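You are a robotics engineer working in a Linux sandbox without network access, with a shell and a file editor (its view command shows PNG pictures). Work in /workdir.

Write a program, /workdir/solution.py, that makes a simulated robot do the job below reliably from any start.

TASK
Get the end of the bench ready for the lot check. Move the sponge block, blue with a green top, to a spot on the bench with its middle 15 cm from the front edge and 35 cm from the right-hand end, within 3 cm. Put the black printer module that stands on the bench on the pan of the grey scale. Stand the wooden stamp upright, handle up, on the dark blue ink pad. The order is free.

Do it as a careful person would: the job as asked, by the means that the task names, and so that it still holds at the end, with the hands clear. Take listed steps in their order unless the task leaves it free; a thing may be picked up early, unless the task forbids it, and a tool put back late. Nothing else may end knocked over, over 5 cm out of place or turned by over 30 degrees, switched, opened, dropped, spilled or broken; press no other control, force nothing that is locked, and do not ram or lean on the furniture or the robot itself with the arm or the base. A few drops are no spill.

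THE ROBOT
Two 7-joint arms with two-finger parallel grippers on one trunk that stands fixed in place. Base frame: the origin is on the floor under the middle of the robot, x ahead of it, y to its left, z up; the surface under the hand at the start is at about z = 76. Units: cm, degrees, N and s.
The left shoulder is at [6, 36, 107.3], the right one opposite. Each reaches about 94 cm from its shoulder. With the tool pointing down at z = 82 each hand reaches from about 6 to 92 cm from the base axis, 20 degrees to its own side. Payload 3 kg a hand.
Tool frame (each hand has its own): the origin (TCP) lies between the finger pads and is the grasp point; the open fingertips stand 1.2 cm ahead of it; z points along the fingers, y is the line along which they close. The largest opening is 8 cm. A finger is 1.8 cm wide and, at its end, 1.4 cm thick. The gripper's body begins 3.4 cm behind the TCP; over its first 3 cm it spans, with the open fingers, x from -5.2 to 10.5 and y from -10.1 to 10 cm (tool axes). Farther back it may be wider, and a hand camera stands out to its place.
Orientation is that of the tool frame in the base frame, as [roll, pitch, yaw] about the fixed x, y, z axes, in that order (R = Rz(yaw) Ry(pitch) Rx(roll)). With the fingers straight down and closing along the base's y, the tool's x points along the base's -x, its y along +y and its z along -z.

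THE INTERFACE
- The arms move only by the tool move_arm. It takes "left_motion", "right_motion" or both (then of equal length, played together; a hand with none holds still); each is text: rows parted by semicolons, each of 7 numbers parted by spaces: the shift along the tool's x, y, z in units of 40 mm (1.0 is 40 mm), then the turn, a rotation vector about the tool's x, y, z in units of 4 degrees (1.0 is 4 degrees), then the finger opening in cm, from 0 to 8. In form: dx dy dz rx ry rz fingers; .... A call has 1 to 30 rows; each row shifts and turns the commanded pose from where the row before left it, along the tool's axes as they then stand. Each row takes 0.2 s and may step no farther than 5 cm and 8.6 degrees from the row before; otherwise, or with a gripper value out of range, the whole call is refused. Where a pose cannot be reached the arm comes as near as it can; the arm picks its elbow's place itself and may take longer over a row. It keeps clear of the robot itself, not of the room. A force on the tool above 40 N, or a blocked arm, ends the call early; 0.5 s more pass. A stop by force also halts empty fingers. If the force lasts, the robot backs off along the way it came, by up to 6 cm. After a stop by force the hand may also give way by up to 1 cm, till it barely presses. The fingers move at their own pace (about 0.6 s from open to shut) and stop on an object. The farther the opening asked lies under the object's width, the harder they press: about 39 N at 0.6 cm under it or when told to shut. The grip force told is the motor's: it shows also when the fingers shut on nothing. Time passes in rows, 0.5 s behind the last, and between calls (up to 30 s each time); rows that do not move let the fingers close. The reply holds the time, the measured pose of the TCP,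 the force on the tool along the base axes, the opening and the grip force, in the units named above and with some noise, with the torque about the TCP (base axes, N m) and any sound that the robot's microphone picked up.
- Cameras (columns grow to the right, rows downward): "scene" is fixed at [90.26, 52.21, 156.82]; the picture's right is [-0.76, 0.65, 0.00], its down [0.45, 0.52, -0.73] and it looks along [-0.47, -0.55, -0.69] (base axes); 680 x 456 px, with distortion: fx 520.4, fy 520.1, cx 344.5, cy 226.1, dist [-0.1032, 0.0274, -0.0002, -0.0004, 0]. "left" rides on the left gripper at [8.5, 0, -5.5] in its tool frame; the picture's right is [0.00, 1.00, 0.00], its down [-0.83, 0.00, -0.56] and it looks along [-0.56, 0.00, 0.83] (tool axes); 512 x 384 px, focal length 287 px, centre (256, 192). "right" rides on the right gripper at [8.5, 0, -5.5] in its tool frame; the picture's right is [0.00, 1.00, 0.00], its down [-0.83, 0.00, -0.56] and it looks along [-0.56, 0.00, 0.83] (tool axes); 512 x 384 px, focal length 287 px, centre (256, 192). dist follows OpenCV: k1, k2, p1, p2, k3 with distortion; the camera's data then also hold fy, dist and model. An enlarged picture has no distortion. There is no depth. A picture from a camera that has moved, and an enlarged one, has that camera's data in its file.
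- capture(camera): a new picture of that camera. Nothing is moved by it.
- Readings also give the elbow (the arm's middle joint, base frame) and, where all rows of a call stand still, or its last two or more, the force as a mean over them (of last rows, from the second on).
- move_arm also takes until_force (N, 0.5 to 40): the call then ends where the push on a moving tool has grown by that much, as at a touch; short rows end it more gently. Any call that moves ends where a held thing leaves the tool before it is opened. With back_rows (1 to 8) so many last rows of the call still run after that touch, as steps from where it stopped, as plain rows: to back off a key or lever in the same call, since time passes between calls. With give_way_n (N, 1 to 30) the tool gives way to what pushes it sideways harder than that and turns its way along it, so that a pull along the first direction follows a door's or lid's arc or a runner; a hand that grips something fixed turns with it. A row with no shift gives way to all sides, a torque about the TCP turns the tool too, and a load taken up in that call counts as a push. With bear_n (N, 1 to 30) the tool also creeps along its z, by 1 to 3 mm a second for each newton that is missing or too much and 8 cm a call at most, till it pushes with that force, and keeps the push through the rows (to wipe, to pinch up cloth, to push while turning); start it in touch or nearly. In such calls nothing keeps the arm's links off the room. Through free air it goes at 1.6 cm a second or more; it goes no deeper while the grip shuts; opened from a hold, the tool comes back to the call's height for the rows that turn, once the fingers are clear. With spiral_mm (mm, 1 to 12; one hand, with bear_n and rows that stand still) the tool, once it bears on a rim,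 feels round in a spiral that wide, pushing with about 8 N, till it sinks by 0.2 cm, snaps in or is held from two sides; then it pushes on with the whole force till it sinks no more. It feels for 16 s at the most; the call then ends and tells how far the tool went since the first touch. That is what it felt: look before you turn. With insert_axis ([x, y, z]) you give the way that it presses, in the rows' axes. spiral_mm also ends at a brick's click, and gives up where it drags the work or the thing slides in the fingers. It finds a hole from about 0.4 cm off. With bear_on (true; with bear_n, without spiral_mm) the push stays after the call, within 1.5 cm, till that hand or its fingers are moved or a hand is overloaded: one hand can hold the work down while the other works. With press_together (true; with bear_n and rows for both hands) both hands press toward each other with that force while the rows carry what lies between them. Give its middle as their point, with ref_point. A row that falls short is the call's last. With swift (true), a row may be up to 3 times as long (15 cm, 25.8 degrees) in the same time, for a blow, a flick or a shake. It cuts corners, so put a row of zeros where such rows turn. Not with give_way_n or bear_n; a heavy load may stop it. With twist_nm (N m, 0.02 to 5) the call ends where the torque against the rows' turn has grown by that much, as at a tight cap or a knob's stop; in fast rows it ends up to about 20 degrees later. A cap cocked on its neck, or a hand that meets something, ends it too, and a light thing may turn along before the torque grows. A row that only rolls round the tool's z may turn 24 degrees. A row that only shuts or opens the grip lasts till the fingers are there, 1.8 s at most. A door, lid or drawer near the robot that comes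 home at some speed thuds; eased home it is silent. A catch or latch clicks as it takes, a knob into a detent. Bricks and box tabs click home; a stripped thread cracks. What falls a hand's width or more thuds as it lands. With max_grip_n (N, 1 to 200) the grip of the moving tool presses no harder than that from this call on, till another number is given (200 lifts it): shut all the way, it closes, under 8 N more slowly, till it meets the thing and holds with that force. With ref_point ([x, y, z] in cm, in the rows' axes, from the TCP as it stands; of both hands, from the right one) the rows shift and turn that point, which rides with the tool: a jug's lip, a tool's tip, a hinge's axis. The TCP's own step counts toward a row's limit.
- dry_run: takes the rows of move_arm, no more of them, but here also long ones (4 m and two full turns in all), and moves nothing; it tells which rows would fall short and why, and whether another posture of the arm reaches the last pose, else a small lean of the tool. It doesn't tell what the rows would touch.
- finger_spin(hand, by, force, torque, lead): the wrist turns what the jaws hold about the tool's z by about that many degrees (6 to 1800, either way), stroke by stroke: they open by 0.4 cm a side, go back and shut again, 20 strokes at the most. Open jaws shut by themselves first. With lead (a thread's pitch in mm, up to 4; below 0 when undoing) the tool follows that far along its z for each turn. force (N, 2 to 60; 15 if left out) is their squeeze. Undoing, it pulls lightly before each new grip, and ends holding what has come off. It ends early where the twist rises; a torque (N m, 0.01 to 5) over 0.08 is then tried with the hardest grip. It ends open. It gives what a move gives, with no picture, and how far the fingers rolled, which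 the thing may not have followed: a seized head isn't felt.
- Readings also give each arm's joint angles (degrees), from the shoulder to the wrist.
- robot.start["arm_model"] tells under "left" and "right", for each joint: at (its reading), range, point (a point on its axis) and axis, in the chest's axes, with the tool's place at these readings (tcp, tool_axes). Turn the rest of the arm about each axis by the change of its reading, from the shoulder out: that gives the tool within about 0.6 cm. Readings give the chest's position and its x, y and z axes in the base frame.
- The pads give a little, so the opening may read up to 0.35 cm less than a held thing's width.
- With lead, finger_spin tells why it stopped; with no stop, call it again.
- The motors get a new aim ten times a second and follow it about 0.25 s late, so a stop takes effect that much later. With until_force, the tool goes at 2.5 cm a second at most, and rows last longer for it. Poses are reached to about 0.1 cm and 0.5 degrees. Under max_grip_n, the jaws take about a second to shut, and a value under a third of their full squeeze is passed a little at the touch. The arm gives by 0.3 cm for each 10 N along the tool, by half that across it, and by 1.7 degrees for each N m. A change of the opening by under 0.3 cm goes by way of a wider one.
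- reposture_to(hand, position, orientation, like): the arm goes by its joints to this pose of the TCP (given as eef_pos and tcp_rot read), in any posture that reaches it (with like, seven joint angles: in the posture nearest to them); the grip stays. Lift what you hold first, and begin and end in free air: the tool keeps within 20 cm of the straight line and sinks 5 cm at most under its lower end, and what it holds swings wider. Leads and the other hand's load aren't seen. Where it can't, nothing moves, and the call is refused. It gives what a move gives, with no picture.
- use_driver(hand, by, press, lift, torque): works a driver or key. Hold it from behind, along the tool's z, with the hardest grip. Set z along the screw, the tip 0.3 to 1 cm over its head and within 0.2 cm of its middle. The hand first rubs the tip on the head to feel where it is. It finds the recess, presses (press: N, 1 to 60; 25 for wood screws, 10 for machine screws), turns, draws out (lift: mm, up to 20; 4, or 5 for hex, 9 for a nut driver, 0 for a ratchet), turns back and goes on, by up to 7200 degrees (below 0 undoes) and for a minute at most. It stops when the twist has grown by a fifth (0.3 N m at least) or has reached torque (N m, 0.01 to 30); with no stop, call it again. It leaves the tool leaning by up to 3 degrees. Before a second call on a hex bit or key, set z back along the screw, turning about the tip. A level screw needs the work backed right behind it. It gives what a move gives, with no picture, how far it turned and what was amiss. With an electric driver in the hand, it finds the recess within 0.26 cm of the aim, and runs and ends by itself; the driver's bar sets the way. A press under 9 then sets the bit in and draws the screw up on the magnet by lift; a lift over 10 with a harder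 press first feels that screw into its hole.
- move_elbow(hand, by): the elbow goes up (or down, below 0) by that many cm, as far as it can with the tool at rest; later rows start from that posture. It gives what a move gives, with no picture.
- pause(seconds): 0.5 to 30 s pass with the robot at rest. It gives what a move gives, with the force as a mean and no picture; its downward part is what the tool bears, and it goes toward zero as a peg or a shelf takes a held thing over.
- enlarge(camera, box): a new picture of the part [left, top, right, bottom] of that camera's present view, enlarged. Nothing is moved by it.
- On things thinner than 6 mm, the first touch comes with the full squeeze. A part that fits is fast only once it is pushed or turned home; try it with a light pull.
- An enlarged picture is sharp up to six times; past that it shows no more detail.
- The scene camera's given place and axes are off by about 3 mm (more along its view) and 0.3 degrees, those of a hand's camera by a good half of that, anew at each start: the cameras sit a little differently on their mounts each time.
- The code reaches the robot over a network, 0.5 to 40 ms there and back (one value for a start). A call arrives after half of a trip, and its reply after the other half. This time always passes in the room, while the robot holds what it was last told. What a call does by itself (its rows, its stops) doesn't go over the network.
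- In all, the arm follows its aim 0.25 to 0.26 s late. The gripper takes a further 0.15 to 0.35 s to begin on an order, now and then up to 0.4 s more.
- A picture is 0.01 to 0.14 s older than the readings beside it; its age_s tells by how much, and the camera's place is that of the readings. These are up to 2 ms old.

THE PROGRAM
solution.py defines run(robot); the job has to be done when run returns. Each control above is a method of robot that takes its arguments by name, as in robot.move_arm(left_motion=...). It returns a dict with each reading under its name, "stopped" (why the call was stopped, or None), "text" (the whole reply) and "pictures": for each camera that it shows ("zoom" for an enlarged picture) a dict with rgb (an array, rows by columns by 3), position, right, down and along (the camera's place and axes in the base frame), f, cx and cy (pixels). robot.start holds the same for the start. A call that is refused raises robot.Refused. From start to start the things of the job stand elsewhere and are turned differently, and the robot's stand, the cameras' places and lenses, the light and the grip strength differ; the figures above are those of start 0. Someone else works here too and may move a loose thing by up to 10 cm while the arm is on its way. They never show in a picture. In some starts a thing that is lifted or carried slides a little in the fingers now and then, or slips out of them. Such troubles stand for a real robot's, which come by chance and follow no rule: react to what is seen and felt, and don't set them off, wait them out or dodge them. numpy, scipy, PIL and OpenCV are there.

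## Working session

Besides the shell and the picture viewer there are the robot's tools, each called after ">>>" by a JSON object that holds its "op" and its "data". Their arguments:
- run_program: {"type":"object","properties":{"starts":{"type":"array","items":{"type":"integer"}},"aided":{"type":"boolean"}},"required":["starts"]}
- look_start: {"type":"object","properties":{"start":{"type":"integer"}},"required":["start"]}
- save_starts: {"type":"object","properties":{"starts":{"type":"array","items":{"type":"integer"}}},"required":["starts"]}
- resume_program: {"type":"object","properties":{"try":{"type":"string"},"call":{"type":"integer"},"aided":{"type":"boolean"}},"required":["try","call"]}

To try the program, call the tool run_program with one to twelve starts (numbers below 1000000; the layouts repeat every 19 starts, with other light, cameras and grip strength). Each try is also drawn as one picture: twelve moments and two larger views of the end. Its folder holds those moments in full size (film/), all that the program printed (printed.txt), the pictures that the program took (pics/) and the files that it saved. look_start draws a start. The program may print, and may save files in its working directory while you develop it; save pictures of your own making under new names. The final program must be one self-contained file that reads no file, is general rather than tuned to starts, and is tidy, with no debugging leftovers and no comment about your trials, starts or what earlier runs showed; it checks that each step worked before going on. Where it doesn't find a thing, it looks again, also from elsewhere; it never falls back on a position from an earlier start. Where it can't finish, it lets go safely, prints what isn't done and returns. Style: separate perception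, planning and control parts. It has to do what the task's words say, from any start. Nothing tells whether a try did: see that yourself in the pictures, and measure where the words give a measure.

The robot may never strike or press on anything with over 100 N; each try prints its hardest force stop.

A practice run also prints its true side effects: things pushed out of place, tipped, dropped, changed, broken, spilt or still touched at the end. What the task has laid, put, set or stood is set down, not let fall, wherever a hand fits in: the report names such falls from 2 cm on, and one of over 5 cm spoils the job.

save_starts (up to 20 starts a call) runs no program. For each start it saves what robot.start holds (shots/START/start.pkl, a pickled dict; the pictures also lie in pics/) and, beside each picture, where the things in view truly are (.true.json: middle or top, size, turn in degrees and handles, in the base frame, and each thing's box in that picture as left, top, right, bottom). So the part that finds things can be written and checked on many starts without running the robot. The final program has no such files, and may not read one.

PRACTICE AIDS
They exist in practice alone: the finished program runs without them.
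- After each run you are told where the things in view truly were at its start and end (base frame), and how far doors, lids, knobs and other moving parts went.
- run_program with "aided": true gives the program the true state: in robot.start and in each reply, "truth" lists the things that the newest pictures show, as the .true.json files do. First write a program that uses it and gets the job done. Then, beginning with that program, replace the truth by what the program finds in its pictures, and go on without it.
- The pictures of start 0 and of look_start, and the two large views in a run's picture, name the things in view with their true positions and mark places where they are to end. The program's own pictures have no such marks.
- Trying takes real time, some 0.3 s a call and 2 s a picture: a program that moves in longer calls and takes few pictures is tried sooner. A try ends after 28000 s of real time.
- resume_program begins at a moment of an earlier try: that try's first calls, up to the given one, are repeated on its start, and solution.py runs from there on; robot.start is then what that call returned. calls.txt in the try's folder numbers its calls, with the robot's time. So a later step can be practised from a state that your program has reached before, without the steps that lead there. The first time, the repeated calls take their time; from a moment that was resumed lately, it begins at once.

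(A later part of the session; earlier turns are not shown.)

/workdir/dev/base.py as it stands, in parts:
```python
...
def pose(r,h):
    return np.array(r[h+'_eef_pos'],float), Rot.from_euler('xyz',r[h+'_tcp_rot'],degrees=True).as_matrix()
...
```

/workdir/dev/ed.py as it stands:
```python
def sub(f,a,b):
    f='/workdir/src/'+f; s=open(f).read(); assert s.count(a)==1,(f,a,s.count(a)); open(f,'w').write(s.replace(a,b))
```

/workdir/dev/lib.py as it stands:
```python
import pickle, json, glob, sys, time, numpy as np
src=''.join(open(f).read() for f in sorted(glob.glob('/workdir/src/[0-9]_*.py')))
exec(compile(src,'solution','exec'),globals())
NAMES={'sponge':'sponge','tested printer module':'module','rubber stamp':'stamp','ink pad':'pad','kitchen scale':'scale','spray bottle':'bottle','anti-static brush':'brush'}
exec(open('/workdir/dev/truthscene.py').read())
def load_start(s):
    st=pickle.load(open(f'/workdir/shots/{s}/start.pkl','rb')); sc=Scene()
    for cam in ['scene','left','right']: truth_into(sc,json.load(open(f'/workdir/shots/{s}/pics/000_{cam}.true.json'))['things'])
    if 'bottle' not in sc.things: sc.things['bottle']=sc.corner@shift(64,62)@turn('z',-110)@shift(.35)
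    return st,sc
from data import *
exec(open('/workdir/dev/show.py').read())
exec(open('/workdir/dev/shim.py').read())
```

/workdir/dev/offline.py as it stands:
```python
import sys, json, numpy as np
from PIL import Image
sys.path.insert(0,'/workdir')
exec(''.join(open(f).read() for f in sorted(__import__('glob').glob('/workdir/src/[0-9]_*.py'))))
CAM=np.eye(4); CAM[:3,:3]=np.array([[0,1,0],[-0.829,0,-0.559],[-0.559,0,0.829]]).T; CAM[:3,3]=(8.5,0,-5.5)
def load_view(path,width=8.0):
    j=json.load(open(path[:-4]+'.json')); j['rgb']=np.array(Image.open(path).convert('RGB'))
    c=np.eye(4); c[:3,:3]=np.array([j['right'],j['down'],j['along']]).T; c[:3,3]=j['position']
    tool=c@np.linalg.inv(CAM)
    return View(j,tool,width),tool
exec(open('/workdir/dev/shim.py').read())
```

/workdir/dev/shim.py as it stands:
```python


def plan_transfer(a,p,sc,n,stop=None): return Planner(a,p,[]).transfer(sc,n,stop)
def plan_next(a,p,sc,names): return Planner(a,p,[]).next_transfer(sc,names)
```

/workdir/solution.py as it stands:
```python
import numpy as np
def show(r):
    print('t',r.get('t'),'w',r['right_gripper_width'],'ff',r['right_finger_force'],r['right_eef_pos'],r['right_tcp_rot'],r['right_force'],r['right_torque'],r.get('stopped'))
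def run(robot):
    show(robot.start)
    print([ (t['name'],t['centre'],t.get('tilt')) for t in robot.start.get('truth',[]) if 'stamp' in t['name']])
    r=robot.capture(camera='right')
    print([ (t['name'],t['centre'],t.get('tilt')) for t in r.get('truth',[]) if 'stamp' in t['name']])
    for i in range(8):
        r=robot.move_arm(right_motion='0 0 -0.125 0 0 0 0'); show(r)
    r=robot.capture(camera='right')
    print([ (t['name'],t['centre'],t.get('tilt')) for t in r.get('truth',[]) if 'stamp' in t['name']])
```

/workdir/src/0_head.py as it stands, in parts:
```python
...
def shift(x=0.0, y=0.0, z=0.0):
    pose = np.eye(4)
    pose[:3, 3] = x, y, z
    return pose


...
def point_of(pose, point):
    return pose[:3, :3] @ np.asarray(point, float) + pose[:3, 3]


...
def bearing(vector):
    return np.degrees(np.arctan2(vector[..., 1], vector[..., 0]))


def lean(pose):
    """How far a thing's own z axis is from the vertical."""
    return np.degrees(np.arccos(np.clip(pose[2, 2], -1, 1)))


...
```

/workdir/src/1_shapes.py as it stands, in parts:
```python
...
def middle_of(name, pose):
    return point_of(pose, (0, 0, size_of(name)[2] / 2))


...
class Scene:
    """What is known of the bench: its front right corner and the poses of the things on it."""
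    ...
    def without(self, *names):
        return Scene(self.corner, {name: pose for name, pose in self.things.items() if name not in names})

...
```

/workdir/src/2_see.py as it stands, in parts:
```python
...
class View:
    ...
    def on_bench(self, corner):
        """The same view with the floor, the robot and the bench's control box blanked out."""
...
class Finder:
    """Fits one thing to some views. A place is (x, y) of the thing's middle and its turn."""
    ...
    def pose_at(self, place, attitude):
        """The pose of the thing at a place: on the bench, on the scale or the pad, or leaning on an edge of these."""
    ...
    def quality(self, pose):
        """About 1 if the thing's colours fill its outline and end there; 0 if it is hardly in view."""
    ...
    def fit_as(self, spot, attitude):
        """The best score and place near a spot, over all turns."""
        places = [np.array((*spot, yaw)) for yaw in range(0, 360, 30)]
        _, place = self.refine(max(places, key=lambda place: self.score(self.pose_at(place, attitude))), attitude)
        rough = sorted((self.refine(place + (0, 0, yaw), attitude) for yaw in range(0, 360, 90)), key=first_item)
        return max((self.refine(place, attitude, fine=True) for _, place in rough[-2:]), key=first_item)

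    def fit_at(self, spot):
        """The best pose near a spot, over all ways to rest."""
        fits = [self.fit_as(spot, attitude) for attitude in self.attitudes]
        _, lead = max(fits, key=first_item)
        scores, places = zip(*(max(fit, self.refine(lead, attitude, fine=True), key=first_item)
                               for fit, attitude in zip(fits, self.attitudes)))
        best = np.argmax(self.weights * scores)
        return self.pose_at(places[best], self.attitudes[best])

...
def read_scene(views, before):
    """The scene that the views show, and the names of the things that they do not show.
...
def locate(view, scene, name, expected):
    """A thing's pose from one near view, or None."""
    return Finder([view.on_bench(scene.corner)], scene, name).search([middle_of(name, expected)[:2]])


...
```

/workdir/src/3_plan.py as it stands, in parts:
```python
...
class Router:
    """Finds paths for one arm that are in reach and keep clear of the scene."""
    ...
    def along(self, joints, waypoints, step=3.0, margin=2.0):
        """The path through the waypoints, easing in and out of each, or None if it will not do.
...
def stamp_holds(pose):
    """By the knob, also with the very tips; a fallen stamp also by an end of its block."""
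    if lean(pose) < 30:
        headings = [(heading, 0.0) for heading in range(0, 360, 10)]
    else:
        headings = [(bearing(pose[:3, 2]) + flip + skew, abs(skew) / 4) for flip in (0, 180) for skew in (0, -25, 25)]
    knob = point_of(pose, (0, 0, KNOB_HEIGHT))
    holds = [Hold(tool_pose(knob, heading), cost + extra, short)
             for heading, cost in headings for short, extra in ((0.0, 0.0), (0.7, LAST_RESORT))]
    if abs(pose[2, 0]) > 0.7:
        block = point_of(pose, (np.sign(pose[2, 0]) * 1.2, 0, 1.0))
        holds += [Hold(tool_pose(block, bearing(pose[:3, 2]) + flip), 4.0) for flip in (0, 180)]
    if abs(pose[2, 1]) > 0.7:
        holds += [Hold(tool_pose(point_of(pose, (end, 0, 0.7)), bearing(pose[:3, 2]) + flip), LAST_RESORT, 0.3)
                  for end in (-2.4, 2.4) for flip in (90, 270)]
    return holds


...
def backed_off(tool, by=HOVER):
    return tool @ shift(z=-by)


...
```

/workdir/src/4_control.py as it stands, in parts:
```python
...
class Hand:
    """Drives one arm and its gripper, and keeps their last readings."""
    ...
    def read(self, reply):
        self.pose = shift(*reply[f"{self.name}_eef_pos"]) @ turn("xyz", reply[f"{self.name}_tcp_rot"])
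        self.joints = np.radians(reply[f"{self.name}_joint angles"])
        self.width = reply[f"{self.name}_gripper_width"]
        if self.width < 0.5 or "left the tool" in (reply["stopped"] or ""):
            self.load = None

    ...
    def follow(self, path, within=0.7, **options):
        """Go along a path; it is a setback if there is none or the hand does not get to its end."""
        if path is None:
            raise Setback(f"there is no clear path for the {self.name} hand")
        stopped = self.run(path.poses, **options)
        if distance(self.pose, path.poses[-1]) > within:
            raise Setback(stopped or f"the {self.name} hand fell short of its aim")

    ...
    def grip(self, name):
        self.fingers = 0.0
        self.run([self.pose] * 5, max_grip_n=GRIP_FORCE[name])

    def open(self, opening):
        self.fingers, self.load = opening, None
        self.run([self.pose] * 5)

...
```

>>> {"op": "resume_program", "data": {"try": "040_start143", "call": 70, "aided": true}}

```text
start 143: the program ran to its end; ended at 192 s after 10 calls; force stops 0; side effects: stamp is still touched; picture: runs/042_start143/film.png
truly, at the start (base frame, cm): sponge middle [48.9, 25.0, 77.6]; packing end top [65.0, 25.0, 76.0], turned -90.0 degrees; tested printer module middle [38.8, 12.2, 77.6], turned 164.0 degrees; kitchen scale pan top [68.8, -20.0, 77.8], turned -90.0 degrees; rubber stamp middle [82.0, -4.1, 79.9], turned 64.0 degrees; ink pad middle [68.0, 0.7, 76.6], turned 5.0 degrees; kitchen scale tare button middle [58.4, -25.5, 77.9], slid to -0.0 (shut 0.0, open 0.2); kitchen scale middle [67.0, -20.0, 76.9], turned -90.0 degrees; lot card middle [73.0, 13.0, 76.0], turned -86.0 degrees; anti-static brush middle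 [77.9, 47.3, 77.0], turned -10.0 degrees; spray bottle trigger middle [93.3, 30.4, 98.5], turned to -0.0 degrees (shut 0.0, open 20.0); spray bottle middle [92.0, 27.0, 89.5], turned -110.0 degrees
truly, at the end (base frame, cm): sponge middle [43.1, -0.1, 77.6]; packing end top [65.0, 25.0, 76.0], turned -90.0 degrees; tested printer module middle [68.8, -20.0, 79.4], turned 120.0 degrees; kitchen scale pan top [68.8, -20.0, 77.8], turned -90.0 degrees; rubber stamp middle [81.5, -4.4, 82.8], turned 63.0 degrees; ink pad middle [68.0, 0.7, 76.6], turned 5.0 degrees; lot card middle [73.0, 13.0, 76.0], turned -86.0 degrees; kitchen scale middle [67.0, -20.0, 76.9], turned -90.0 degrees; spray bottle middle [92.0, 27.0, 89.5], turned -110.0 degrees; kitchen scale tare button middle [58.4, -25.5, 77.9], slid to -0.0 (shut 0.0, open 0.2); spray bottle trigger middle [93.3, 30.4, 98.5], turned to -0.0 degrees (shut 0.0, open 20.0)
truly, parts that move: kitchen scale tare button slides from 0 (shut) to 2 (open) mm: -0 at the start, -0 to -0 on the way, -0 at the end; spray bottle trigger turns from 0 (shut) to 20 (open) degrees: -0 at the start, -0 to -0 on the way, -0 at the end
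t 186.6 w 3.0 ff 23.3 [82.31, -3.94, 82.15] [179.7, 7.7, -149.8] [-0.1, 0.0, 3.2] [0.01, 0.0, -0.02] None
[('rubber stamp', [82.0, -4.1, 79.9], 0)]
[('rubber stamp', [82.0, -4.1, 79.9], 0)]
t 187.4 w 3.0 ff 22.9 [82.19, -4.04, 82.58] [179.6, 7.7, -149.8] [0.7, 0.3, -0.8] [0.05, -0.01, 0.01] None
t 188.1 w 3.0 ff 22.8 [82.12, -4.09, 83.06] [179.6, 7.7, -149.8] [-0.1, -0.4, 0.2] [0.02, 0.0, 0.0] None
t 188.8 w 3.15 ff 0.0 [82.1, -4.12, 83.61] [179.6, 7.7, -149.8] [0.6, -0.6, -1.5] [-0.03, 0.02, 0.0] None
t 189.6 w 2.97 ff 23.2 [81.99, -4.16, 84.08] [179.6, 7.7, -149.8] [0.4, -0.2, 0.0] [-0.01, -0.03, 0.0] None
t 190.3 w 2.97 ff 22.6 [82.03, -4.14, 84.59] [179.6, 7.7, -149.8] [-0.8, -0.9, -0.6] [0.01, -0.04, -0.01] None
t 191.0 w 2.97 ff 23.2 [81.9, -4.18, 85.03] [179.6, 7.7, -149.8] [-0.3, -0.5, -0.3] [0.04, -0.01, 0.0] None
t 191.7 w 2.97 ff 22.5 [81.91, -4.17, 85.6] [179.6, 7.7, -149.8] [0.2, -0.6, 0.0] [0.0, 0.0, 0.01] None
t 192.4 w 2.97 ff 23.0 [81.83, -4.27, 86.04] [179.6, 7.7, -149.8] [0.1, 0.1, -1.0] [-0.04, -0.03, 0.01] None
[('rubber stamp', [81.5, -4.4, 82.8], 1)]
```

```bash
cd /workdir; cat > dev/probe5.py <<'E'

def st(r): return [(t['centre'],t.get('tilt')) for t in r.get('truth',[]) if 'stamp' in t['name']]
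def run(robot):
    h=Hand(robot,'right'); h.fingers=6.0
    r=robot.capture(camera='right'); c=np.array(st(r)[0][0])
    g=h.pose.copy(); g[:3,3]=c+(0,0,2.2-DEEP)
    print('tilt',180-lean(g),st(r))
    R=Router(h.arm,Scene(),6.0)
    h.follow(R.along(h.joints,[backed_off(g,4),g],step=1.0),within=1.0,until_force=4)
    h.grip('stamp'); print('grip',h.width)
    s=h.run(R.along(h.joints,[shift(z=4)@h.pose],step=1.0).poses); print('lift',h.width,s,st(robot.capture(camera='right')))
    if h.width>1:
        s=h.run(R.along(h.joints,[shift(x=-10)@h.pose],step=2.0).poses); print('carry',h.width,s,st(robot.capture(camera='right')))
E
(cat src/[0-9]_*.py; echo DEEP=0.7; cat dev/probe5.py) > solution.py
```

```text
(no output)
```

>>> {"op": "resume_program", "data": {"try": "040_start143", "call": 68, "aided": true}}

```text
start 143: the program ran to its end; ended at 189 s after 5 calls; force stops 0; side effects: none; picture: runs/043_start143/film.png
truly, at the start (base frame, cm): sponge middle [48.9, 25.0, 77.6]; packing end top [65.0, 25.0, 76.0], turned -90.0 degrees; tested printer module middle [38.8, 12.2, 77.6], turned 164.0 degrees; kitchen scale pan top [68.8, -20.0, 77.8], turned -90.0 degrees; rubber stamp middle [82.0, -4.1, 79.9], turned 64.0 degrees; ink pad middle [68.0, 0.7, 76.6], turned 5.0 degrees; kitchen scale tare button middle [58.4, -25.5, 77.9], slid to -0.0 (shut 0.0, open 0.2); kitchen scale middle [67.0, -20.0, 76.9], turned -90.0 degrees; lot card middle [73.0, 13.0, 76.0], turned -86.0 degrees; anti-static brush middle [77.9, 47.3, 77.0], turned -10.0 degrees; spray bottle trigger middle [93.3, 30.4, 98.5], turned to -0.0 degrees (shut 0.0, open 20.0); spray bottle middle [92.0, 27.0, 89.5], turned -110.0 degrees
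truly, at the end (base frame, cm): sponge middle [43.1, -0.1, 77.6]; packing end top [65.0, 25.0, 76.0], turned -90.0 degrees; tested printer module middle [68.8, -20.0, 79.4], turned 120.0 degrees; kitchen scale pan top [68.8, -20.0, 77.8], turned -90.0 degrees; rubber stamp middle [81.9, -4.2, 79.9], turned 64.0 degrees; ink pad middle [68.0, 0.7, 76.6], turned 5.0 degrees; lot card middle [73.0, 13.0, 76.0], turned -86.0 degrees; kitchen scale middle [67.0, -20.0, 76.9], turned -90.0 degrees; spray bottle middle [92.0, 27.0, 89.5], turned -110.0 degrees; kitchen scale tare button middle [58.4, -25.5, 77.9], slid to -0.0 (shut 0.0, open 0.2); spray bottle trigger middle [93.3, 30.4, 98.5], turned to -0.0 degrees (shut 0.0, open 20.0)
truly, parts that move: kitchen scale tare button slides from 0 (shut) to 2 (open) mm: -0 at the start, -0 to -0 on the way, -0 at the end; spray bottle trigger turns from 0 (shut) to 20 (open) degrees: -0 at the start, -0 to -0 on the way, -0 at the end
tilt 7.300681189528433 [([82.0, -4.1, 79.9], 0)]
grip 3.04
lift 0.0 stopped in row 9 (right hand): the held thing left the tool; the commanded pose is now the measured one [([81.9, -4.2, 79.9], 0)]
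```

>>> {"op": "resume_program", "data": {"try": "040_start143", "call": 88, "aided": true}}

```text
start 143: the program ran to its end; ended at 241 s after 7 calls; force stops 0; side effects: stamp is still touched; picture: runs/044_start143/film.png
truly, at the start (base frame, cm): sponge middle [48.9, 25.0, 77.6]; packing end top [65.0, 25.0, 76.0], turned -90.0 degrees; tested printer module middle [38.8, 12.2, 77.6], turned 164.0 degrees; kitchen scale pan top [68.8, -20.0, 77.8], turned -90.0 degrees; rubber stamp middle [82.0, -4.1, 79.9], turned 64.0 degrees; ink pad middle [68.0, 0.7, 76.6], turned 5.0 degrees; kitchen scale tare button middle [58.4, -25.5, 77.9], slid to -0.0 (shut 0.0, open 0.2); kitchen scale middle [67.0, -20.0, 76.9], turned -90.0 degrees; lot card middle [73.0, 13.0, 76.0], turned -86.0 degrees; anti-static brush middle [77.9, 47.3, 77.0], turned -10.0 degrees; spray bottle trigger middle [93.3, 30.4, 98.5], turned to -0.0 degrees (shut 0.0, open 20.0); spray bottle middle [92.0, 27.0, 89.5], turned -110.0 degrees
truly, at the end (base frame, cm): sponge middle [43.1, -0.1, 77.6]; packing end top [65.0, 25.0, 76.0], turned -90.0 degrees; tested printer module middle [68.8, -20.0, 79.4], turned 120.0 degrees; kitchen scale pan top [68.8, -20.0, 77.8], turned -90.0 degrees; rubber stamp middle [72.0, -4.1, 83.8], turned 64.0 degrees; ink pad middle [68.0, 0.7, 76.6], turned 5.0 degrees; kitchen scale middle [67.0, -20.0, 76.9], turned -90.0 degrees; lot card middle [73.0, 13.0, 76.0], turned -86.0 degrees; kitchen scale tare button middle [58.4, -25.5, 77.9], slid to -0.0 (shut 0.0, open 0.2); spray bottle middle [92.0, 27.0, 89.5], turned -110.0 degrees; spray bottle trigger middle [93.3, 30.4, 98.5], turned to -0.0 degrees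 (shut 0.0, open 20.0)
truly, parts that move: kitchen scale tare button slides from 0 (shut) to 2 (open) mm: -0 at the start, -0 to -0 on the way, -0 at the end; spray bottle trigger turns from 0 (shut) to 20 (open) degrees: -0 at the start, -0 to -0 on the way, -0 at the end
tilt 15.101293640116552 [([82.0, -4.1, 79.9], 0)]
grip 3.04
lift 3.04 None [([82.0, -4.1, 83.8], 0)]
carry 3.04 None [([72.0, -4.1, 83.8], 0)]
```

>>> {"op": "resume_program", "data": {"try": "040_start143", "call": 110, "aided": true}}

```text
start 143: the program ran to its end; ended at 302 s after 7 calls; force stops 0; side effects: stamp is still touched; picture: runs/045_start143/film.png
truly, at the start (base frame, cm): sponge middle [48.9, 25.0, 77.6]; packing end top [65.0, 25.0, 76.0], turned -90.0 degrees; tested printer module middle [38.8, 12.2, 77.6], turned 164.0 degrees; kitchen scale pan top [68.8, -20.0, 77.8], turned -90.0 degrees; rubber stamp middle [82.0, -4.1, 79.9], turned 64.0 degrees; ink pad middle [68.0, 0.7, 76.6], turned 5.0 degrees; kitchen scale tare button middle [58.4, -25.5, 77.9], slid to -0.0 (shut 0.0, open 0.2); kitchen scale middle [67.0, -20.0, 76.9], turned -90.0 degrees; lot card middle [73.0, 13.0, 76.0], turned -86.0 degrees; anti-static brush middle [77.9, 47.3, 77.0], turned -10.0 degrees; spray bottle trigger middle [93.3, 30.4, 98.5], turned to -0.0 degrees (shut 0.0, open 20.0); spray bottle middle [92.0, 27.0, 89.5], turned -110.0 degrees
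truly, at the end (base frame, cm): sponge middle [43.1, -0.1, 77.6]; tested printer module middle [68.8, -20.0, 79.4], turned 120.0 degrees; kitchen scale pan top [68.8, -20.0, 77.8], turned -90.0 degrees; rubber stamp middle [59.0, 1.7, 85.0], turned 17.0 degrees; ink pad middle [68.0, 0.7, 76.6], turned 5.0 degrees; lot card middle [73.0, 13.0, 76.0], turned -86.0 degrees; kitchen scale middle [67.0, -20.0, 76.9], turned -90.0 degrees; kitchen scale tare button middle [58.4, -25.5, 77.9], slid to -0.0 (shut 0.0, open 0.2); spray bottle middle [92.0, 27.0, 89.5], turned -110.0 degrees
truly, parts that move: kitchen scale tare button slides from 0 (shut) to 2 (open) mm: -0 at the start, -0 to -0 on the way, -0 at the end; spray bottle trigger turns from 0 (shut) to 20 (open) degrees: -0 at the start, -0 to -0 on the way, -0 at the end
tilt 7.400671884040179 [([69.0, 1.8, 81.1], 0)]
grip 3.04
lift 3.04 None [([69.0, 1.7, 85.0], 0)]
carry 3.04 None [([59.0, 1.7, 85.0], 0)]
```

>>> {"op": "resume_program", "data": {"try": "040_start143", "call": 131, "aided": true}}

```text
start 143: the program ran to its end; ended at 352 s after 7 calls; force stops 0; side effects: stamp is still touched; picture: runs/046_start143/film.png
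truly, at the start (base frame, cm): sponge middle [48.9, 25.0, 77.6]; packing end top [65.0, 25.0, 76.0], turned -90.0 degrees; tested printer module middle [38.8, 12.2, 77.6], turned 164.0 degrees; kitchen scale pan top [68.8, -20.0, 77.8], turned -90.0 degrees; rubber stamp middle [82.0, -4.1, 79.9], turned 64.0 degrees; ink pad middle [68.0, 0.7, 76.6], turned 5.0 degrees; kitchen scale tare button middle [58.4, -25.5, 77.9], slid to -0.0 (shut 0.0, open 0.2); kitchen scale middle [67.0, -20.0, 76.9], turned -90.0 degrees; lot card middle [73.0, 13.0, 76.0], turned -86.0 degrees; anti-static brush middle [77.9, 47.3, 77.0], turned -10.0 degrees; spray bottle trigger middle [93.3, 30.4, 98.5], turned to -0.0 degrees (shut 0.0, open 20.0); spray bottle middle [92.0, 27.0, 89.5], turned -110.0 degrees
truly, at the end (base frame, cm): sponge middle [43.1, -0.1, 77.6]; tested printer module middle [68.8, -20.0, 79.4], turned 120.0 degrees; kitchen scale pan top [68.8, -20.0, 77.8], turned -90.0 degrees; rubber stamp middle [58.9, 1.8, 85.1], turned 17.0 degrees; ink pad middle [68.0, 0.7, 76.6], turned 5.0 degrees; lot card middle [73.0, 13.0, 76.0], turned -86.0 degrees; kitchen scale middle [67.0, -20.0, 76.9], turned -90.0 degrees; kitchen scale tare button middle [58.4, -25.5, 77.9], slid to -0.0 (shut 0.0, open 0.2); spray bottle middle [92.0, 27.0, 89.5], turned -110.0 degrees
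truly, parts that move: kitchen scale tare button slides from 0 (shut) to 2 (open) mm: -0 at the start, -0 to -0 on the way, -0 at the end; spray bottle trigger turns from 0 (shut) to 20 (open) degrees: -0 at the start, -0 to -0 on the way, -0 at the end
tilt 7.8025478267232415 [([69.0, 1.8, 81.1], 0)]
grip 3.07
lift 3.07 None [([68.9, 1.8, 85.1], 0)]
carry 3.07 None [([58.9, 1.8, 85.1], 0)]
```

View /workdir/runs/045_start143/film.png

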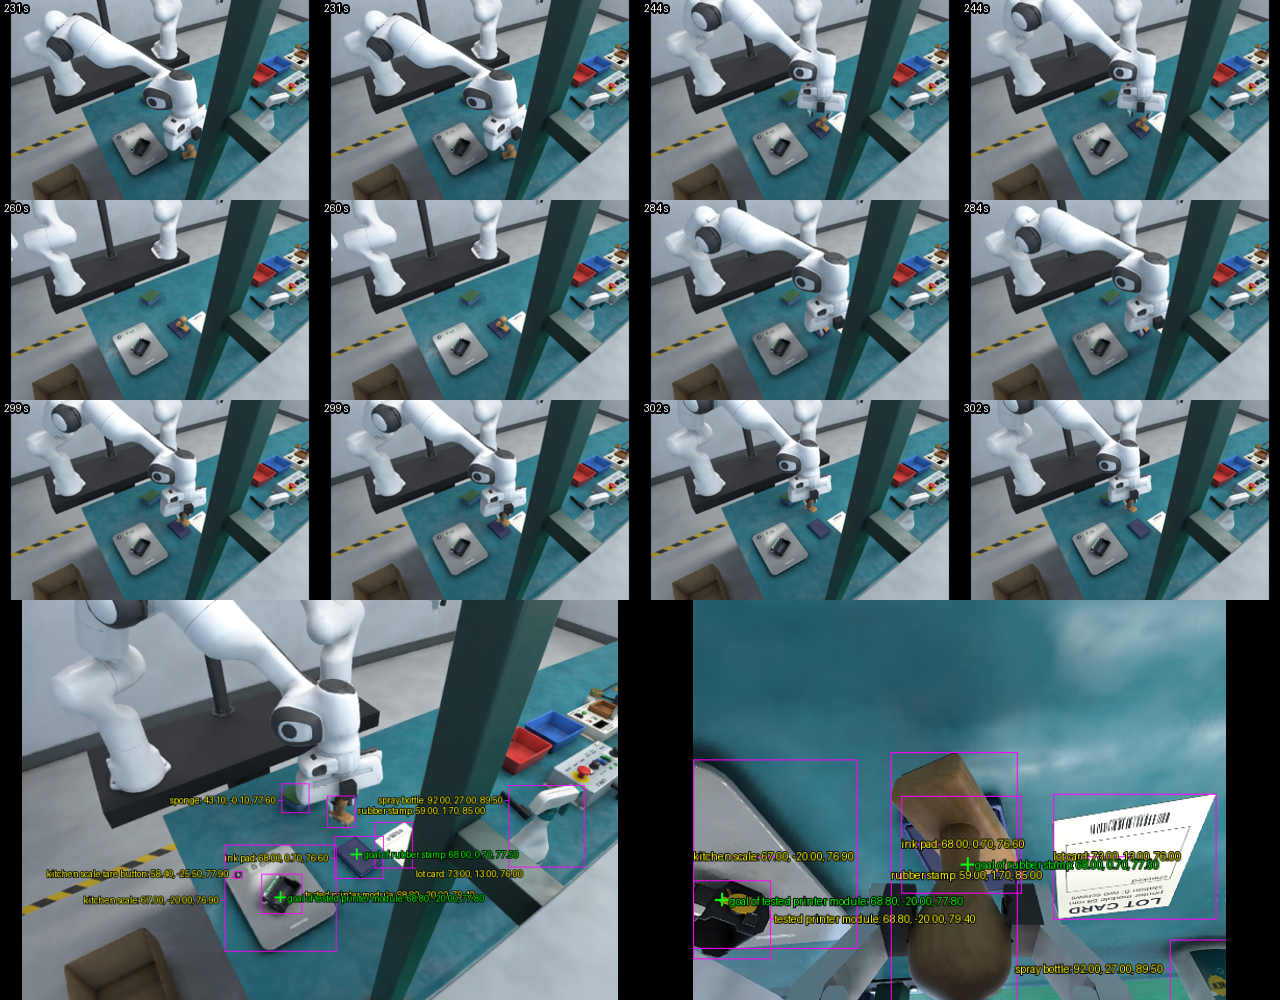

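```bash
cd /workdir/runs; ls 045_start143 045_start143/pics; tail -32 045_start143/calls.txt; cat 045_start143/printed.txt
```

```text
045_start143:
calls.txt
film
film.png
pics
printed.txt
solution.py

045_start143/pics:
143_right.json
143_right.png
144_right.json
144_right.png
149_right.json
149_right.png
151_right.json
151_right.png
86 228.6 s capture
87 231.0 s move_arm
88 230.6 s capture
89 234.3 s move_arm
90 236.6 s move_arm
91 238.7 s move_arm
92 242.2 s move_arm
93 244.5 s move_arm
94 247.2 s move_arm
95 247.2 s capture
96 251.3 s move_arm
97 251.3 s capture
98 253.7 s move_arm
99 253.7 s capture
100 257.1 s move_arm
101 259.8 s reposture_to
102 264.1 s move_arm
103 264.2 s capture
104 266.5 s move_arm
105 266.5 s capture
106 270.5 s move_arm
107 283.9 s move_arm
108 283.9 s capture
109 286.5 s move_arm
110 286.5 s capture
111 286.5 s capture
112 294.6 s move_arm
113 296.9 s move_arm
114 299.2 s move_arm
115 299.2 s capture
116 301.5 s move_arm
117 301.5 s capture
tilt 7.400671884040179 [([69.0, 1.8, 81.1], 0)]
grip 3.04
lift 3.04 None [([69.0, 1.7, 85.0], 0)]
carry 3.04 None [([59.0, 1.7, 85.0], 0)]
```

```bash
cd /workdir; cat > dev/r143.py <<'E'
exec(open('/workdir/dev/offline.py').read())
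d='/workdir/runs/040_start143/pics/'
def V(n,w=8.0):
    import glob
    return load_view(glob.glob(d+n+'_*.png')[0],w)
def fmt(p): return None if p is None else (middle_of('stamp',p).round(1).tolist(),'lean %.0f'%lean(p),'knob dir %.0f'%bearing(p[:3,2]), 'long %.0f'%bearing(p[:3,0]))
sc=Scene()
seq=[('S','075','077','081','083'),('N','088'),('N','090'),('N','097'),('S','099','102','105','108'),('N','112'),('N','114'),('N','122'),('S','124','126','131','133'),('N','137'),('N','139'),('N','146'),('S','148','150','154','157'),('N','161'),('N','163'),('N','169'),('S','172','174','178','180'),('N','184'),('S','186','188','192','194'),('N','199'),('S','201','204','208','210'),('S','214','216','220','222')]
import pickle
out={}
for k,*ns in seq:
    if k=='S':
        sc,un=read_scene([V(n)[0] for n in ns],sc); print('survey',ns,fmt(sc.things.get('stamp')),un)
    else:
        v,tool=V(ns[0],6.0); p=locate(v,sc.without('stamp'),'stamp',sc.things['stamp']); print('  near',ns,fmt(p),'tool',tool[:3,3].round(1),'tilt %.0f'%(180-lean(tool)), 'grasp',point_of(tool,(0,0,10)).round(1))
        if p is not None: sc.things['stamp']=p
    out[ns[0]]=(sc.corner,dict(sc.things))
pickle.dump(out,open('/workdir/dev/r143.pkl','wb'))
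E
OMP_NUM_THREADS=1 python dev/r143.py
```

```text
survey ['075', '077', '081', '083'] ([82.1, -4.4, 79.9], 'lean 0', 'knob dir 0', 'long -122') set()
  near ['088'] ([82.3, -4.0, 79.9], 'lean 0', 'knob dir 0', 'long -118') tool [81.3 -5.1 91.9] tilt 8 grasp [82.5 -4.5 82. ]
  near ['090'] ([82.2, -4.0, 79.9], 'lean 0', 'knob dir 0', 'long 58') tool [81.8 -4.4 87.1] tilt 7 grasp [82.9 -3.8 77.2]
  near ['097'] ([82.7, -4.5, 79.9], 'lean 0', 'knob dir 0', 'long -123') tool [81.2 -4.7 96. ] tilt 8 grasp [82.3 -4.  86.1]
survey ['099', '102', '105', '108'] ([82.7, -4.5, 79.9], 'lean 0', 'knob dir 0', 'long -123') set()
  near ['112'] ([82.7, -4.6, 79.9], 'lean 0', 'knob dir 0', 'long 56') tool [80.3 -4.9 92. ] tilt 15 grasp [82.8 -4.5 82.4]
  near ['114'] ([82.7, -4.6, 79.9], 'lean 0', 'knob dir 0', 'long 56') tool [81.4 -4.9 87. ] tilt 15 grasp [84.  -4.4 77.3]
  near ['122'] ([81.0, -3.6, 79.9], 'lean 0', 'knob dir 0', 'long -135') tool [72.1 -1.1 95.8] tilt 15 grasp [74.6 -1.8 86.2]
survey ['124', '126', '131', '133'] ([81.0, -3.6, 79.9], 'lean 0', 'knob dir 0', 'long -135') set()
  near ['137'] ([81.1, -3.5, 79.9], 'lean 0', 'knob dir 0', 'long 43') tool [79.8 -3.3 92.1] tilt 7 grasp [81.1 -3.5 82.2]
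  near ['139'] ([81.1, -3.5, 79.9], 'lean 0', 'knob dir 0', 'long 43') tool [80.5 -3.4 87.2] tilt 8 grasp [81.8 -3.6 77.2]
  near ['146'] ([81.1, -3.5, 79.9], 'lean 0', 'knob dir 0', 'long 56') tool [79.8 -3.2 96.1] tilt 8 grasp [81.1 -3.4 86.1]
survey ['148', '150', '154', '157'] ([81.1, -3.5, 79.9], 'lean 0', 'knob dir 0', 'long 56') set()
  near ['161'] ([81.0, -3.2, 79.9], 'lean 0', 'knob dir 0', 'long -123') tool [80.3 -4.5 92. ] tilt 7 grasp [81.1 -3.5 82.1]
  near ['163'] ([81.0, -3.2, 79.9], 'lean 0', 'knob dir 0', 'long -123') tool [80.7 -3.7 87.1] tilt 8 grasp [81.6 -2.6 77.2]
  near ['169'] ([85.3, -6.3, 78.2], 'lean 108', 'knob dir -18', 'long 162') tool [80.2 -4.3 96.1] tilt 8 grasp [81.  -3.3 86.2]
survey ['172', '174', '178', '180'] ([85.3, -6.3, 78.2], 'lean 108', 'knob dir -18', 'long 162') set()
  near ['184'] ([85.7, -6.3, 77.5], 'lean 90', 'knob dir -30', 'long 60') tool [79.4 -4.5 89.6] tilt 23 grasp [83.1 -5.7 80.3]
survey ['186', '188', '192', '194'] ([85.7, -6.3, 77.5], 'lean 90', 'knob dir -30', 'long 60') set()
  near ['199'] ([90.7, -7.8, 77.5], 'lean 90', 'knob dir -30', 'long 60') tool [81.  -3.6 84.9] tilt 45 grasp [87.1 -7.1 77.8]
survey ['201', '204', '208', '210'] ([90.7, -7.8, 77.5], 'lean 90', 'knob dir -30', 'long 60') set()
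survey ['214', '216', '220', '222'] ([90.7, -7.8, 77.5], 'lean 90', 'knob dir -30', 'long 60') set()
```

```bash
cd /workdir; cat > dev/r143b.py <<'E'
exec(open('/workdir/dev/offline.py').read())
import pickle,glob
d='/workdir/runs/040_start143/pics/'
def V(n,w=8.0): return load_view(glob.glob(d+n+'_*.png')[0],w)[0]
out=pickle.load(open('/workdir/dev/r143.pkl','rb'))
for ns,w in ((['169'],6),(['172','174','178','180'],8),(['184'],6),(['186','188','192','194'],8),(['199'],6),(['201','204','208','210'],8)):
    sc=Scene(*out[ns[0]]); spot=middle_of('stamp',sc.things['stamp'])[:2]
    f=Finder([V(n,w).on_bench(sc.corner) for n in ns],sc.without('stamp'),'stamp')
    print(ns,[(round(s),p.round(1).tolist(),round(f.quality(f.pose_at(p,a)),2)) for a in f.attitudes for s,p in [f.fit_as(spot,a)]])
E
OMP_NUM_THREADS=1 python dev/r143b.py; cat dev/t29.py; cat dev/sab3.py
```

```text
['169'] [(532, [85.0, -6.0, 164.0], np.float32(-0.09)), (3001, [85.5, -5.8, 417.5], np.float32(1.97)), (1849, [85.3, -6.3, 341.2], np.float32(0.92))]
['172', '174', '178', '180'] [(534, [83.4, -4.9, 226.7], np.float32(0.73)), (1049, [85.3, -6.3, 60.0], np.float32(1.6)), (611, [85.4, -6.7, 337.0], np.float32(0.76))]
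['184'] [(2791, [83.6, -5.2, 238.6], np.float32(0.82)), (4774, [85.8, -6.2, 419.6], np.float32(1.96)), (2462, [83.5, -3.7, 417.9], np.float32(0.64))]
['186', '188', '192', '194'] [(561, [83.6, -4.9, 241.4], np.float32(0.75)), (1087, [85.3, -6.3, 57.9], np.float32(1.65)), (613, [85.4, -6.6, 333.5], np.float32(0.69))]
['199'] [(2934, [88.8, -6.8, 238.6], np.float32(0.74)), (5490, [90.7, -7.8, 60.0], np.float32(1.99)), (2599, [90.9, -8.0, 330.0], np.float32(0.68))]
['201', '204', '208', '210'] [(475, [88.8, -6.9, 231.6], np.float32(0.73)), (899, [90.7, -8.2, 59.3], np.float32(1.59)), (517, [90.7, -8.3, 334.2], np.float32(0.76))]
import sys; sys.path.insert(0,'/workdir/dev')
from lib import *
from multiprocessing import Pool
import lib
if len(sys.argv)>1: exec(open(sys.argv[1]).read(),lib.__dict__)
def one(a):
    s,sign=a
    st,sc=load_start(s); arms={h:Arm(st,h) for h in HANDS}
    post={h:a.solve(np.radians([-32,-46,-6,147,-5,79,-5])[None],tool_pose((30,a.side*56,115),a.side*30)[None],20)[0][0] for h,a in arms.items()}
    for n in ('module','sponge'): sc.things[n]=sc.goal(n)
    p=sc.things['stamp']@shift(0,-sign*2.2,1.55)@turn('x',sign*90); sc.things['stamp']=p
    t=time.time(); r=Planner(arms,post,[]).next_transfer(sc,['stamp'])
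    return s,sign,middle_of('stamp',p)[:2].round().tolist(),round(bearing(p[:3,2])),r and (r.hand[0],round(180-lean(r.grasp)),'stop' if r.stop is not None else 'direct',point_of(np.linalg.inv(p),r.grasp[:3,3]).round(1).tolist()),round(time.time()-t)
if __name__=='__main__':
    R=Pool(2).map(one,list(product(range(19),(1,-1))),1)
    for r in R:
        if not r[4] or abs(r[4][3][2]-6.1)>.8: print(*r)
    print(sum(bool(r[4]) for r in R),len(R))


# ---- development only: let go at a random moment of a carry, to practise the recovery ----
_follow=Hand.follow; _S={'rng':None,'left':None}
def _drop(self,path,*a,**k):
    if _S['rng'] is None:
        r=_S['rng']=np.random.default_rng(int(self.robot.start['pictures']['scene']['f']*7717))
        _S['left']={'module':int(r.choice([1,1,2])),'stamp':int(r.random()<.6),'sponge':int(r.random()<.25)}
    r=_S['rng']
    if path is not None and self.load and _S['left'][self.load.name] and len(path.poses)>8 and np.linalg.norm((path.poses[-1]-self.pose)[:2,3])>5:
        n=self.load.name; _S['left'][n]-=1; k=r.integers(3,len(path.poses)-1)
        if n=='module' and r.random()<.5:
            mids=[point_of(p,self.load.pose[:3,3]) for p in path.poses]; sc=_S['scene']
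            on=[i for i,m in enumerate(mids) if sc.support_under(m)=='scale']
            if on and on[0]>3: k=min(on[0]+r.integers(-2,1),len(mids)-2)
        tip=r.normal(0,9,2)*(n!='sponge'); poses=[shift(*p[:3,3])@turn('xy',tip*np.clip((i-k+4)/4,0,1))@shift(*-p[:3,3])@p if i>k-4 else p for i,p in enumerate(path.poses[:k+1])]
        try: self.run(poses)
        except Setback: pass
        self.open(OPENING[n]); raise Setback('SABOTAGE at %s'%self.pose[:2,3].round())
    return _follow(self,path,*a,**k)
Hand.follow=_drop
_wrap(Job,'survey',lambda s,r:_S.update(scene=s.scene))
def _att(s,r,t):
    T=LOG['truth'].get(t.name) or {}
    print(' ',t.name[:3],t.hand[0],'tilt%.0f'%(180-lean(t.grasp)),'stop' if t.stop is not None else '','->',_e(t.name,s.scene.things.get(t.name)),np.round(T.get('centre',0),1).tolist())
_wrap(Job,'attempt',_att)
```

```bash
cd /workdir; cp -r src src_bak8; cat dev/ed.py; python - <<'E'
import sys; sys.path.insert(0,'dev')
from ed import sub
sub('2_see.py','''        """The best pose near a spot, over all ways to rest."""
        fits = [self.fit_as(spot, attitude) for attitude in self.attitudes]
        _, lead = max(fits, key=first_item)
''','''        """The best pose near a spot, over all ways to rest. If the fits stray from the spot,
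        they are made afresh where the best of them ended."""
        for _ in range(2):
            fits = [self.fit_as(spot, attitude) for attitude in self.attitudes]
            _, lead = max(fits, key=first_item)
            if np.linalg.norm(lead[:2] - spot) < 3.0:
                break
            spot = lead[:2]
''')
sub('3_plan.py','''    """By the knob, also with the very tips; a fallen stamp also by an end of its block."""''','''    """By the knob, with the pads low on it so that it may slide a little, or else with the very tips;
    a fallen stamp also by an end of its block."""''')
sub('3_plan.py','''    knob = point_of(pose, (0, 0, KNOB_HEIGHT))
''','''    knob = point_of(pose, (0, 0, KNOB_HEIGHT)) - (0, 0, 0.6)
''')
E
export OMP_NUM_THREADS=1; python dev/r143.py | tail -9; cat dev/t27.py; time python dev/t27.py; time python dev/t29.py
```

```text
def sub(f,a,b):
    f='/workdir/src/'+f; s=open(f).read(); assert s.count(a)==1,(f,a,s.count(a)); open(f,'w').write(s.replace(a,b))
  near ['161'] ([81.0, -3.2, 79.9], 'lean 0', 'knob dir 0', 'long -123') tool [80.3 -4.5 92. ] tilt 7 grasp [81.1 -3.5 82.1]
  near ['163'] ([81.0, -3.2, 79.9], 'lean 0', 'knob dir 0', 'long -123') tool [80.7 -3.7 87.1] tilt 8 grasp [81.6 -2.6 77.2]
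  near ['169'] ([85.5, -5.8, 77.5], 'lean 90', 'knob dir -33', 'long 57') tool [80.2 -4.3 96.1] tilt 8 grasp [81.  -3.3 86.2]
survey ['172', '174', '178', '180'] ([85.5, -5.8, 77.5], 'lean 90', 'knob dir -33', 'long 57') set()
  near ['184'] ([85.7, -6.2, 77.5], 'lean 90', 'knob dir -30', 'long 60') tool [79.4 -4.5 89.6] tilt 23 grasp [83.1 -5.7 80.3]
survey ['186', '188', '192', '194'] ([85.7, -6.2, 77.5], 'lean 90', 'knob dir -30', 'long 60') set()
  near ['199'] ([90.7, -7.8, 77.5], 'lean 90', 'knob dir -31', 'long 59') tool [81.  -3.6 84.9] tilt 45 grasp [87.1 -7.1 77.8]
survey ['201', '204', '208', '210'] ([90.7, -7.8, 77.5], 'lean 90', 'knob dir -31', 'long 59') set()
survey ['214', '216', '220', '222'] ([90.7, -7.8, 77.5], 'lean 90', 'knob dir -31', 'long 59') set()
import sys; sys.path.insert(0,'/workdir/dev')
from lib import *
from multiprocessing import Pool
POST={'nominal':[-32,-46,-6,147,-5,79,-5],'mild':[-14,-49,-20,146,-15,81,6],'more':[5,-57,-32,146,-25,87,17]}
def one(s):
    st,sc=load_start(s); arms={h:Arm(st,h) for h in HANDS}; out=[s]
    for key,j in POST.items():
        post={h:a.solve(np.radians(j)[None],tool_pose((30,a.side*56,115),a.side*30)[None],20)[0][0] for h,a in arms.items()}
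        P=Planner(arms,post,[]); S=Scene(sc.corner,dict(sc.things)); r=[]
        for n in STEPS:
            opts=sorted([o for h in HANDS for o in P.options(h,S,n,None)],key=first_item)
            k=next((k for k,(c,h,g,rest) in enumerate(opts[:24]) if transfer_works(arms[h],S,post[h],n,g,rest)),None)
            r.append('-' if k is None else '%s%d:%.1f'%(opts[k][1][0],k,opts[k][0]))
            if k is not None: S.things[n]=opts[k][3]
        out.append(' '.join(r).ljust(28))
    return out
if __name__=='__main__':
    for r in Pool(2).map(one,range(19),1): print(*r,sep=' | ')
0 | r0:0.4 l0:0.3 r0:0.6         | r0:0.3 l0:0.5 r0:0.6         | r0:0.3 l0:0.6 r0:0.7        
1 | r0:0.4 l0:0.4 r0:0.4         | r0:0.5 l0:0.5 r0:0.5         | r0:0.4 l0:0.4 r0:0.6        
2 | r0:0.4 l0:0.3 l0:0.8         | r0:0.4 l0:0.2 l0:0.7         | r0:0.4 l0:0.3 l0:0.8        
3 | r0:0.2 l0:0.4 l0:6.7         | r0:0.2 l0:0.3 l0:5.7         | r0:0.3 l0:0.3 l0:5.0        
4 | r0:0.4 l0:0.3 r0:0.8         | r0:0.4 l0:0.3 r0:0.9         | r0:0.5 l0:0.5 r0:1.0        
5 | r0:0.4 l0:0.2 l0:1.4         | r0:0.4 l0:0.3 l0:1.2         | r0:0.3 l0:0.4 l0:1.4        
6 | r0:0.3 l0:0.4 r0:1.1         | r0:0.3 l0:0.4 r0:1.1         | r0:0.3 l0:0.4 r0:1.3        
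7 | r0:0.3 l0:0.4 r0:1.0         | r0:0.3 l0:0.3 r0:0.9         | r0:0.4 l0:0.4 r0:1.0        
8 | r0:0.3 l0:0.4 r0:0.6         | r0:0.4 l0:0.4 r0:0.7         | r0:0.5 l0:0.4 r0:0.8        
9 | r0:0.4 l0:0.4 l0:0.4         | r0:0.3 l0:0.5 l0:0.4         | r0:0.3 l0:0.5 r0:0.5        
10 | r0:0.4 l0:0.3 r0:0.6         | r0:0.4 r0:0.3 r0:0.6         | r0:0.4 r0:0.4 r0:0.6        
11 | r0:0.3 l0:0.3 r0:0.5         | r0:0.3 l0:0.4 r0:0.5         | r0:0.4 l0:0.5 r0:0.6        
12 | r0:0.3 l0:0.2 l0:5.2         | r0:0.2 l0:0.3 l0:5.1         | r0:0.3 l0:0.4 l0:5.0        
13 | l0:1.5 l0:0.3 r0:0.5         | l0:1.6 r0:0.3 r0:0.5         | l0:1.6 l0:0.4 r0:0.7        
14 | r0:2.3 l0:0.3 l0:1.1         | r0:2.3 l0:0.3 l0:0.9         | r0:2.4 l0:0.3 l0:0.9        
15 | r0:0.4 l0:0.4 l0:0.2         | r0:0.3 l0:0.4 l0:0.2         | r0:0.3 l0:0.4 r0:0.3        
16 | r0:0.4 l0:0.4 l0:1.8         | r0:0.3 l0:0.4 l0:1.6         | r0:0.3 l0:0.4 l0:1.5        
17 | r0:0.3 l0:0.3 r0:0.6         | r0:0.2 l0:0.4 r0:0.6         | r0:0.3 l0:0.5 r0:0.6        
18 | r0:0.3 l0:0.3 l0:1.3         | r0:0.2 l0:0.4 l0:1.2         | r0:0.3 l0:0.5 l0:1.3        
1 -1 [90.0, -10.0] 32 None 6
2 1 [90.0, 3.0] 20 None 6
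3 1 [93.0, -2.0] -68 None 5
3 -1 [89.0, 10.0] 112 ('l', 37, 'stop', [-2.6, -0.2, 0.7]) 3
4 -1 [82.0, 7.0] 70 None 6
5 -1 [92.0, 0.0] -19 None 6
6 -1 [93.0, -8.0] -30 None 6
7 1 [90.0, -8.0] 1 None 5
7 -1 [78.0, -8.0] -179 ('r', 0, 'stop', [-2.4, -0.3, 0.7]) 3
10 1 [87.0, -7.0] -26 ('r', 15, 'stop', [-2.5, 0.3, 0.7]) 3
11 -1 [78.0, -15.0] -85 ('r', 0, 'stop', [2.4, -0.3, 0.7]) 3
12 1 [90.0, 15.0] 101 ('l', 37, 'stop', [2.6, 0.2, 0.7]) 2
12 -1 [92.0, 4.0] -79 ('l', 45, 'stop', [2.6, -0.2, 0.7]) 3
13 1 [89.0, -12.0] -19 None 6
14 -1 [87.0, -4.0] -69 ('r', 22, 'stop', [2.5, -0.3, 0.7]) 4
15 1 [76.0, -10.0] -56 ('r', 8, 'stop', [2.4, 0.3, 0.7]) 3
16 -1 [83.0, 17.0] 78 None 6
17 1 [61.0, -14.0] -83 ('l', 22, 'stop', [2.3, 0.3, 0.7]) 3
17 -1 [60.0, -2.0] 97 None 6
18 1 [89.0, -5.0] -62 ('r', 30, 'stop', [-2.6, 0.3, 0.7]) 3
28 38
real	1m50.676s
user	3m27.164s
sys	0m3.422s

real	1m10.087s
user	2m11.198s
sys	0m2.726s
```

```bash
cd /workdir; export OMP_NUM_THREADS=1; cat dev/t21.py; ls runs | sed 's/_start.*//' | uniq -c | tail -25
```

```text
import sys; sys.path.insert(0,'/workdir/dev')
from lib import *
from multiprocessing import Pool
def one(d):
    vs=load_run(d); t0=time.time(); sc,un=read_scene([mk(v) for v in vs[:4]],Scene()); out=[('survey',d[-2:],round(time.time()-t0,1),un,[round(lean(sc.things[n])) for n in SUPPORT])]
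    for i,v in enumerate(vs):
        if v['tool'][2,3]>100 or not v['truth']: continue
        for n in SUPPORT:
            t=truth_of([v]).get(n)
            if not t or np.linalg.norm(np.subtract(t['centre'],v['tool'][:3,3]))>14 or abs(v['width']-OPENING[n])>.3: continue
            t0=time.time(); p=locate(mk(v),sc.without(*SUPPORT),n,shift(*t['centre'])); tilt=t.get('tilt') or 0
            e=p is not None and round(float(np.linalg.norm((middle_of(n,p)-t['centre'])[:2])),1)
            out.append((n,d[-2:],i,tilt,p is not None and round(lean(p)),e,round(time.time()-t0,1)))
    return out
if __name__=='__main__':
    R=sum(Pool(2).map(one,sorted(glob.glob(sys.argv[1])),1),[])
    for r in R:
        if r[0]=='survey' or r[4] is False or abs(r[3]-r[4])>5 or r[5]>.6: print(*r)
    for n in SUPPORT: print(n,sum(r[0]==n for r in R),np.mean([r[5] for r in R if r[0]==n]).round(2),np.mean([r[6] for r in R if r[0]==n]).round(1))
      1 022
      1 023
      4 024
     12 025
      3 026
      3 027
      4 028
     12 029
     10 030
      5 031
      9 032
     10 033
     10 034
     10 035
      1 036
      1 037
      8 038
      4 039
     10 040
      1 041
      1 042
      1 043
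      1 044
      1 045
      1 046
```

```bash
cd /workdir; export OMP_NUM_THREADS=1; time python dev/t21.py 'runs/03[89]_*'
```

```text
survey 75 4.4 set() [0, 0, 0]
survey 76 4.6 set() [0, 0, 0]
module 76 21 0 25 0.4 0.8
survey 77 4.1 set() [0, 0, 0]
survey 78 4.2 set() [0, 0, 0]
survey 79 4.3 set() [0, 0, 0]
module 79 11 12 0 0.4 1.4
module 79 12 12 27 0.1 1.3
module 79 17 12 0 0.5 1.6
module 79 18 12 25 0.4 1.5
survey 81 3.8 set() [0, 0, 0]
module 81 11 12 0 0.2 1.6
module 81 12 12 0 0.5 1.5
survey 88 4.2 set() [0, 0, 0]
module 88 22 180 0 0.3 1.9
survey 89 4.3 set() [0, 0, 0]
sponge 89 12 0 False False 0.4
survey 77 4.2 set() [0, 0, 0]
survey 78 4.2 set() [0, 0, 0]
survey 82 4.4 set() [0, 0, 0]
survey 85 3.8 set() [0, 0, 0]
sponge 29 0.2 0.2
module 51 0.17 1.1
stamp 72 0.18 0.3
real	1m8.689s
user	2m6.367s
sys	0m1.060s
```

```bash
cd /workdir; cat src/[0-9]_*.py > solution.py; awk 'length>120 {print FNR": "length}' solution.py; python -c "import solution; print('ok')"; cp solution.py dev/final_v7.py
```

```text
ok
```

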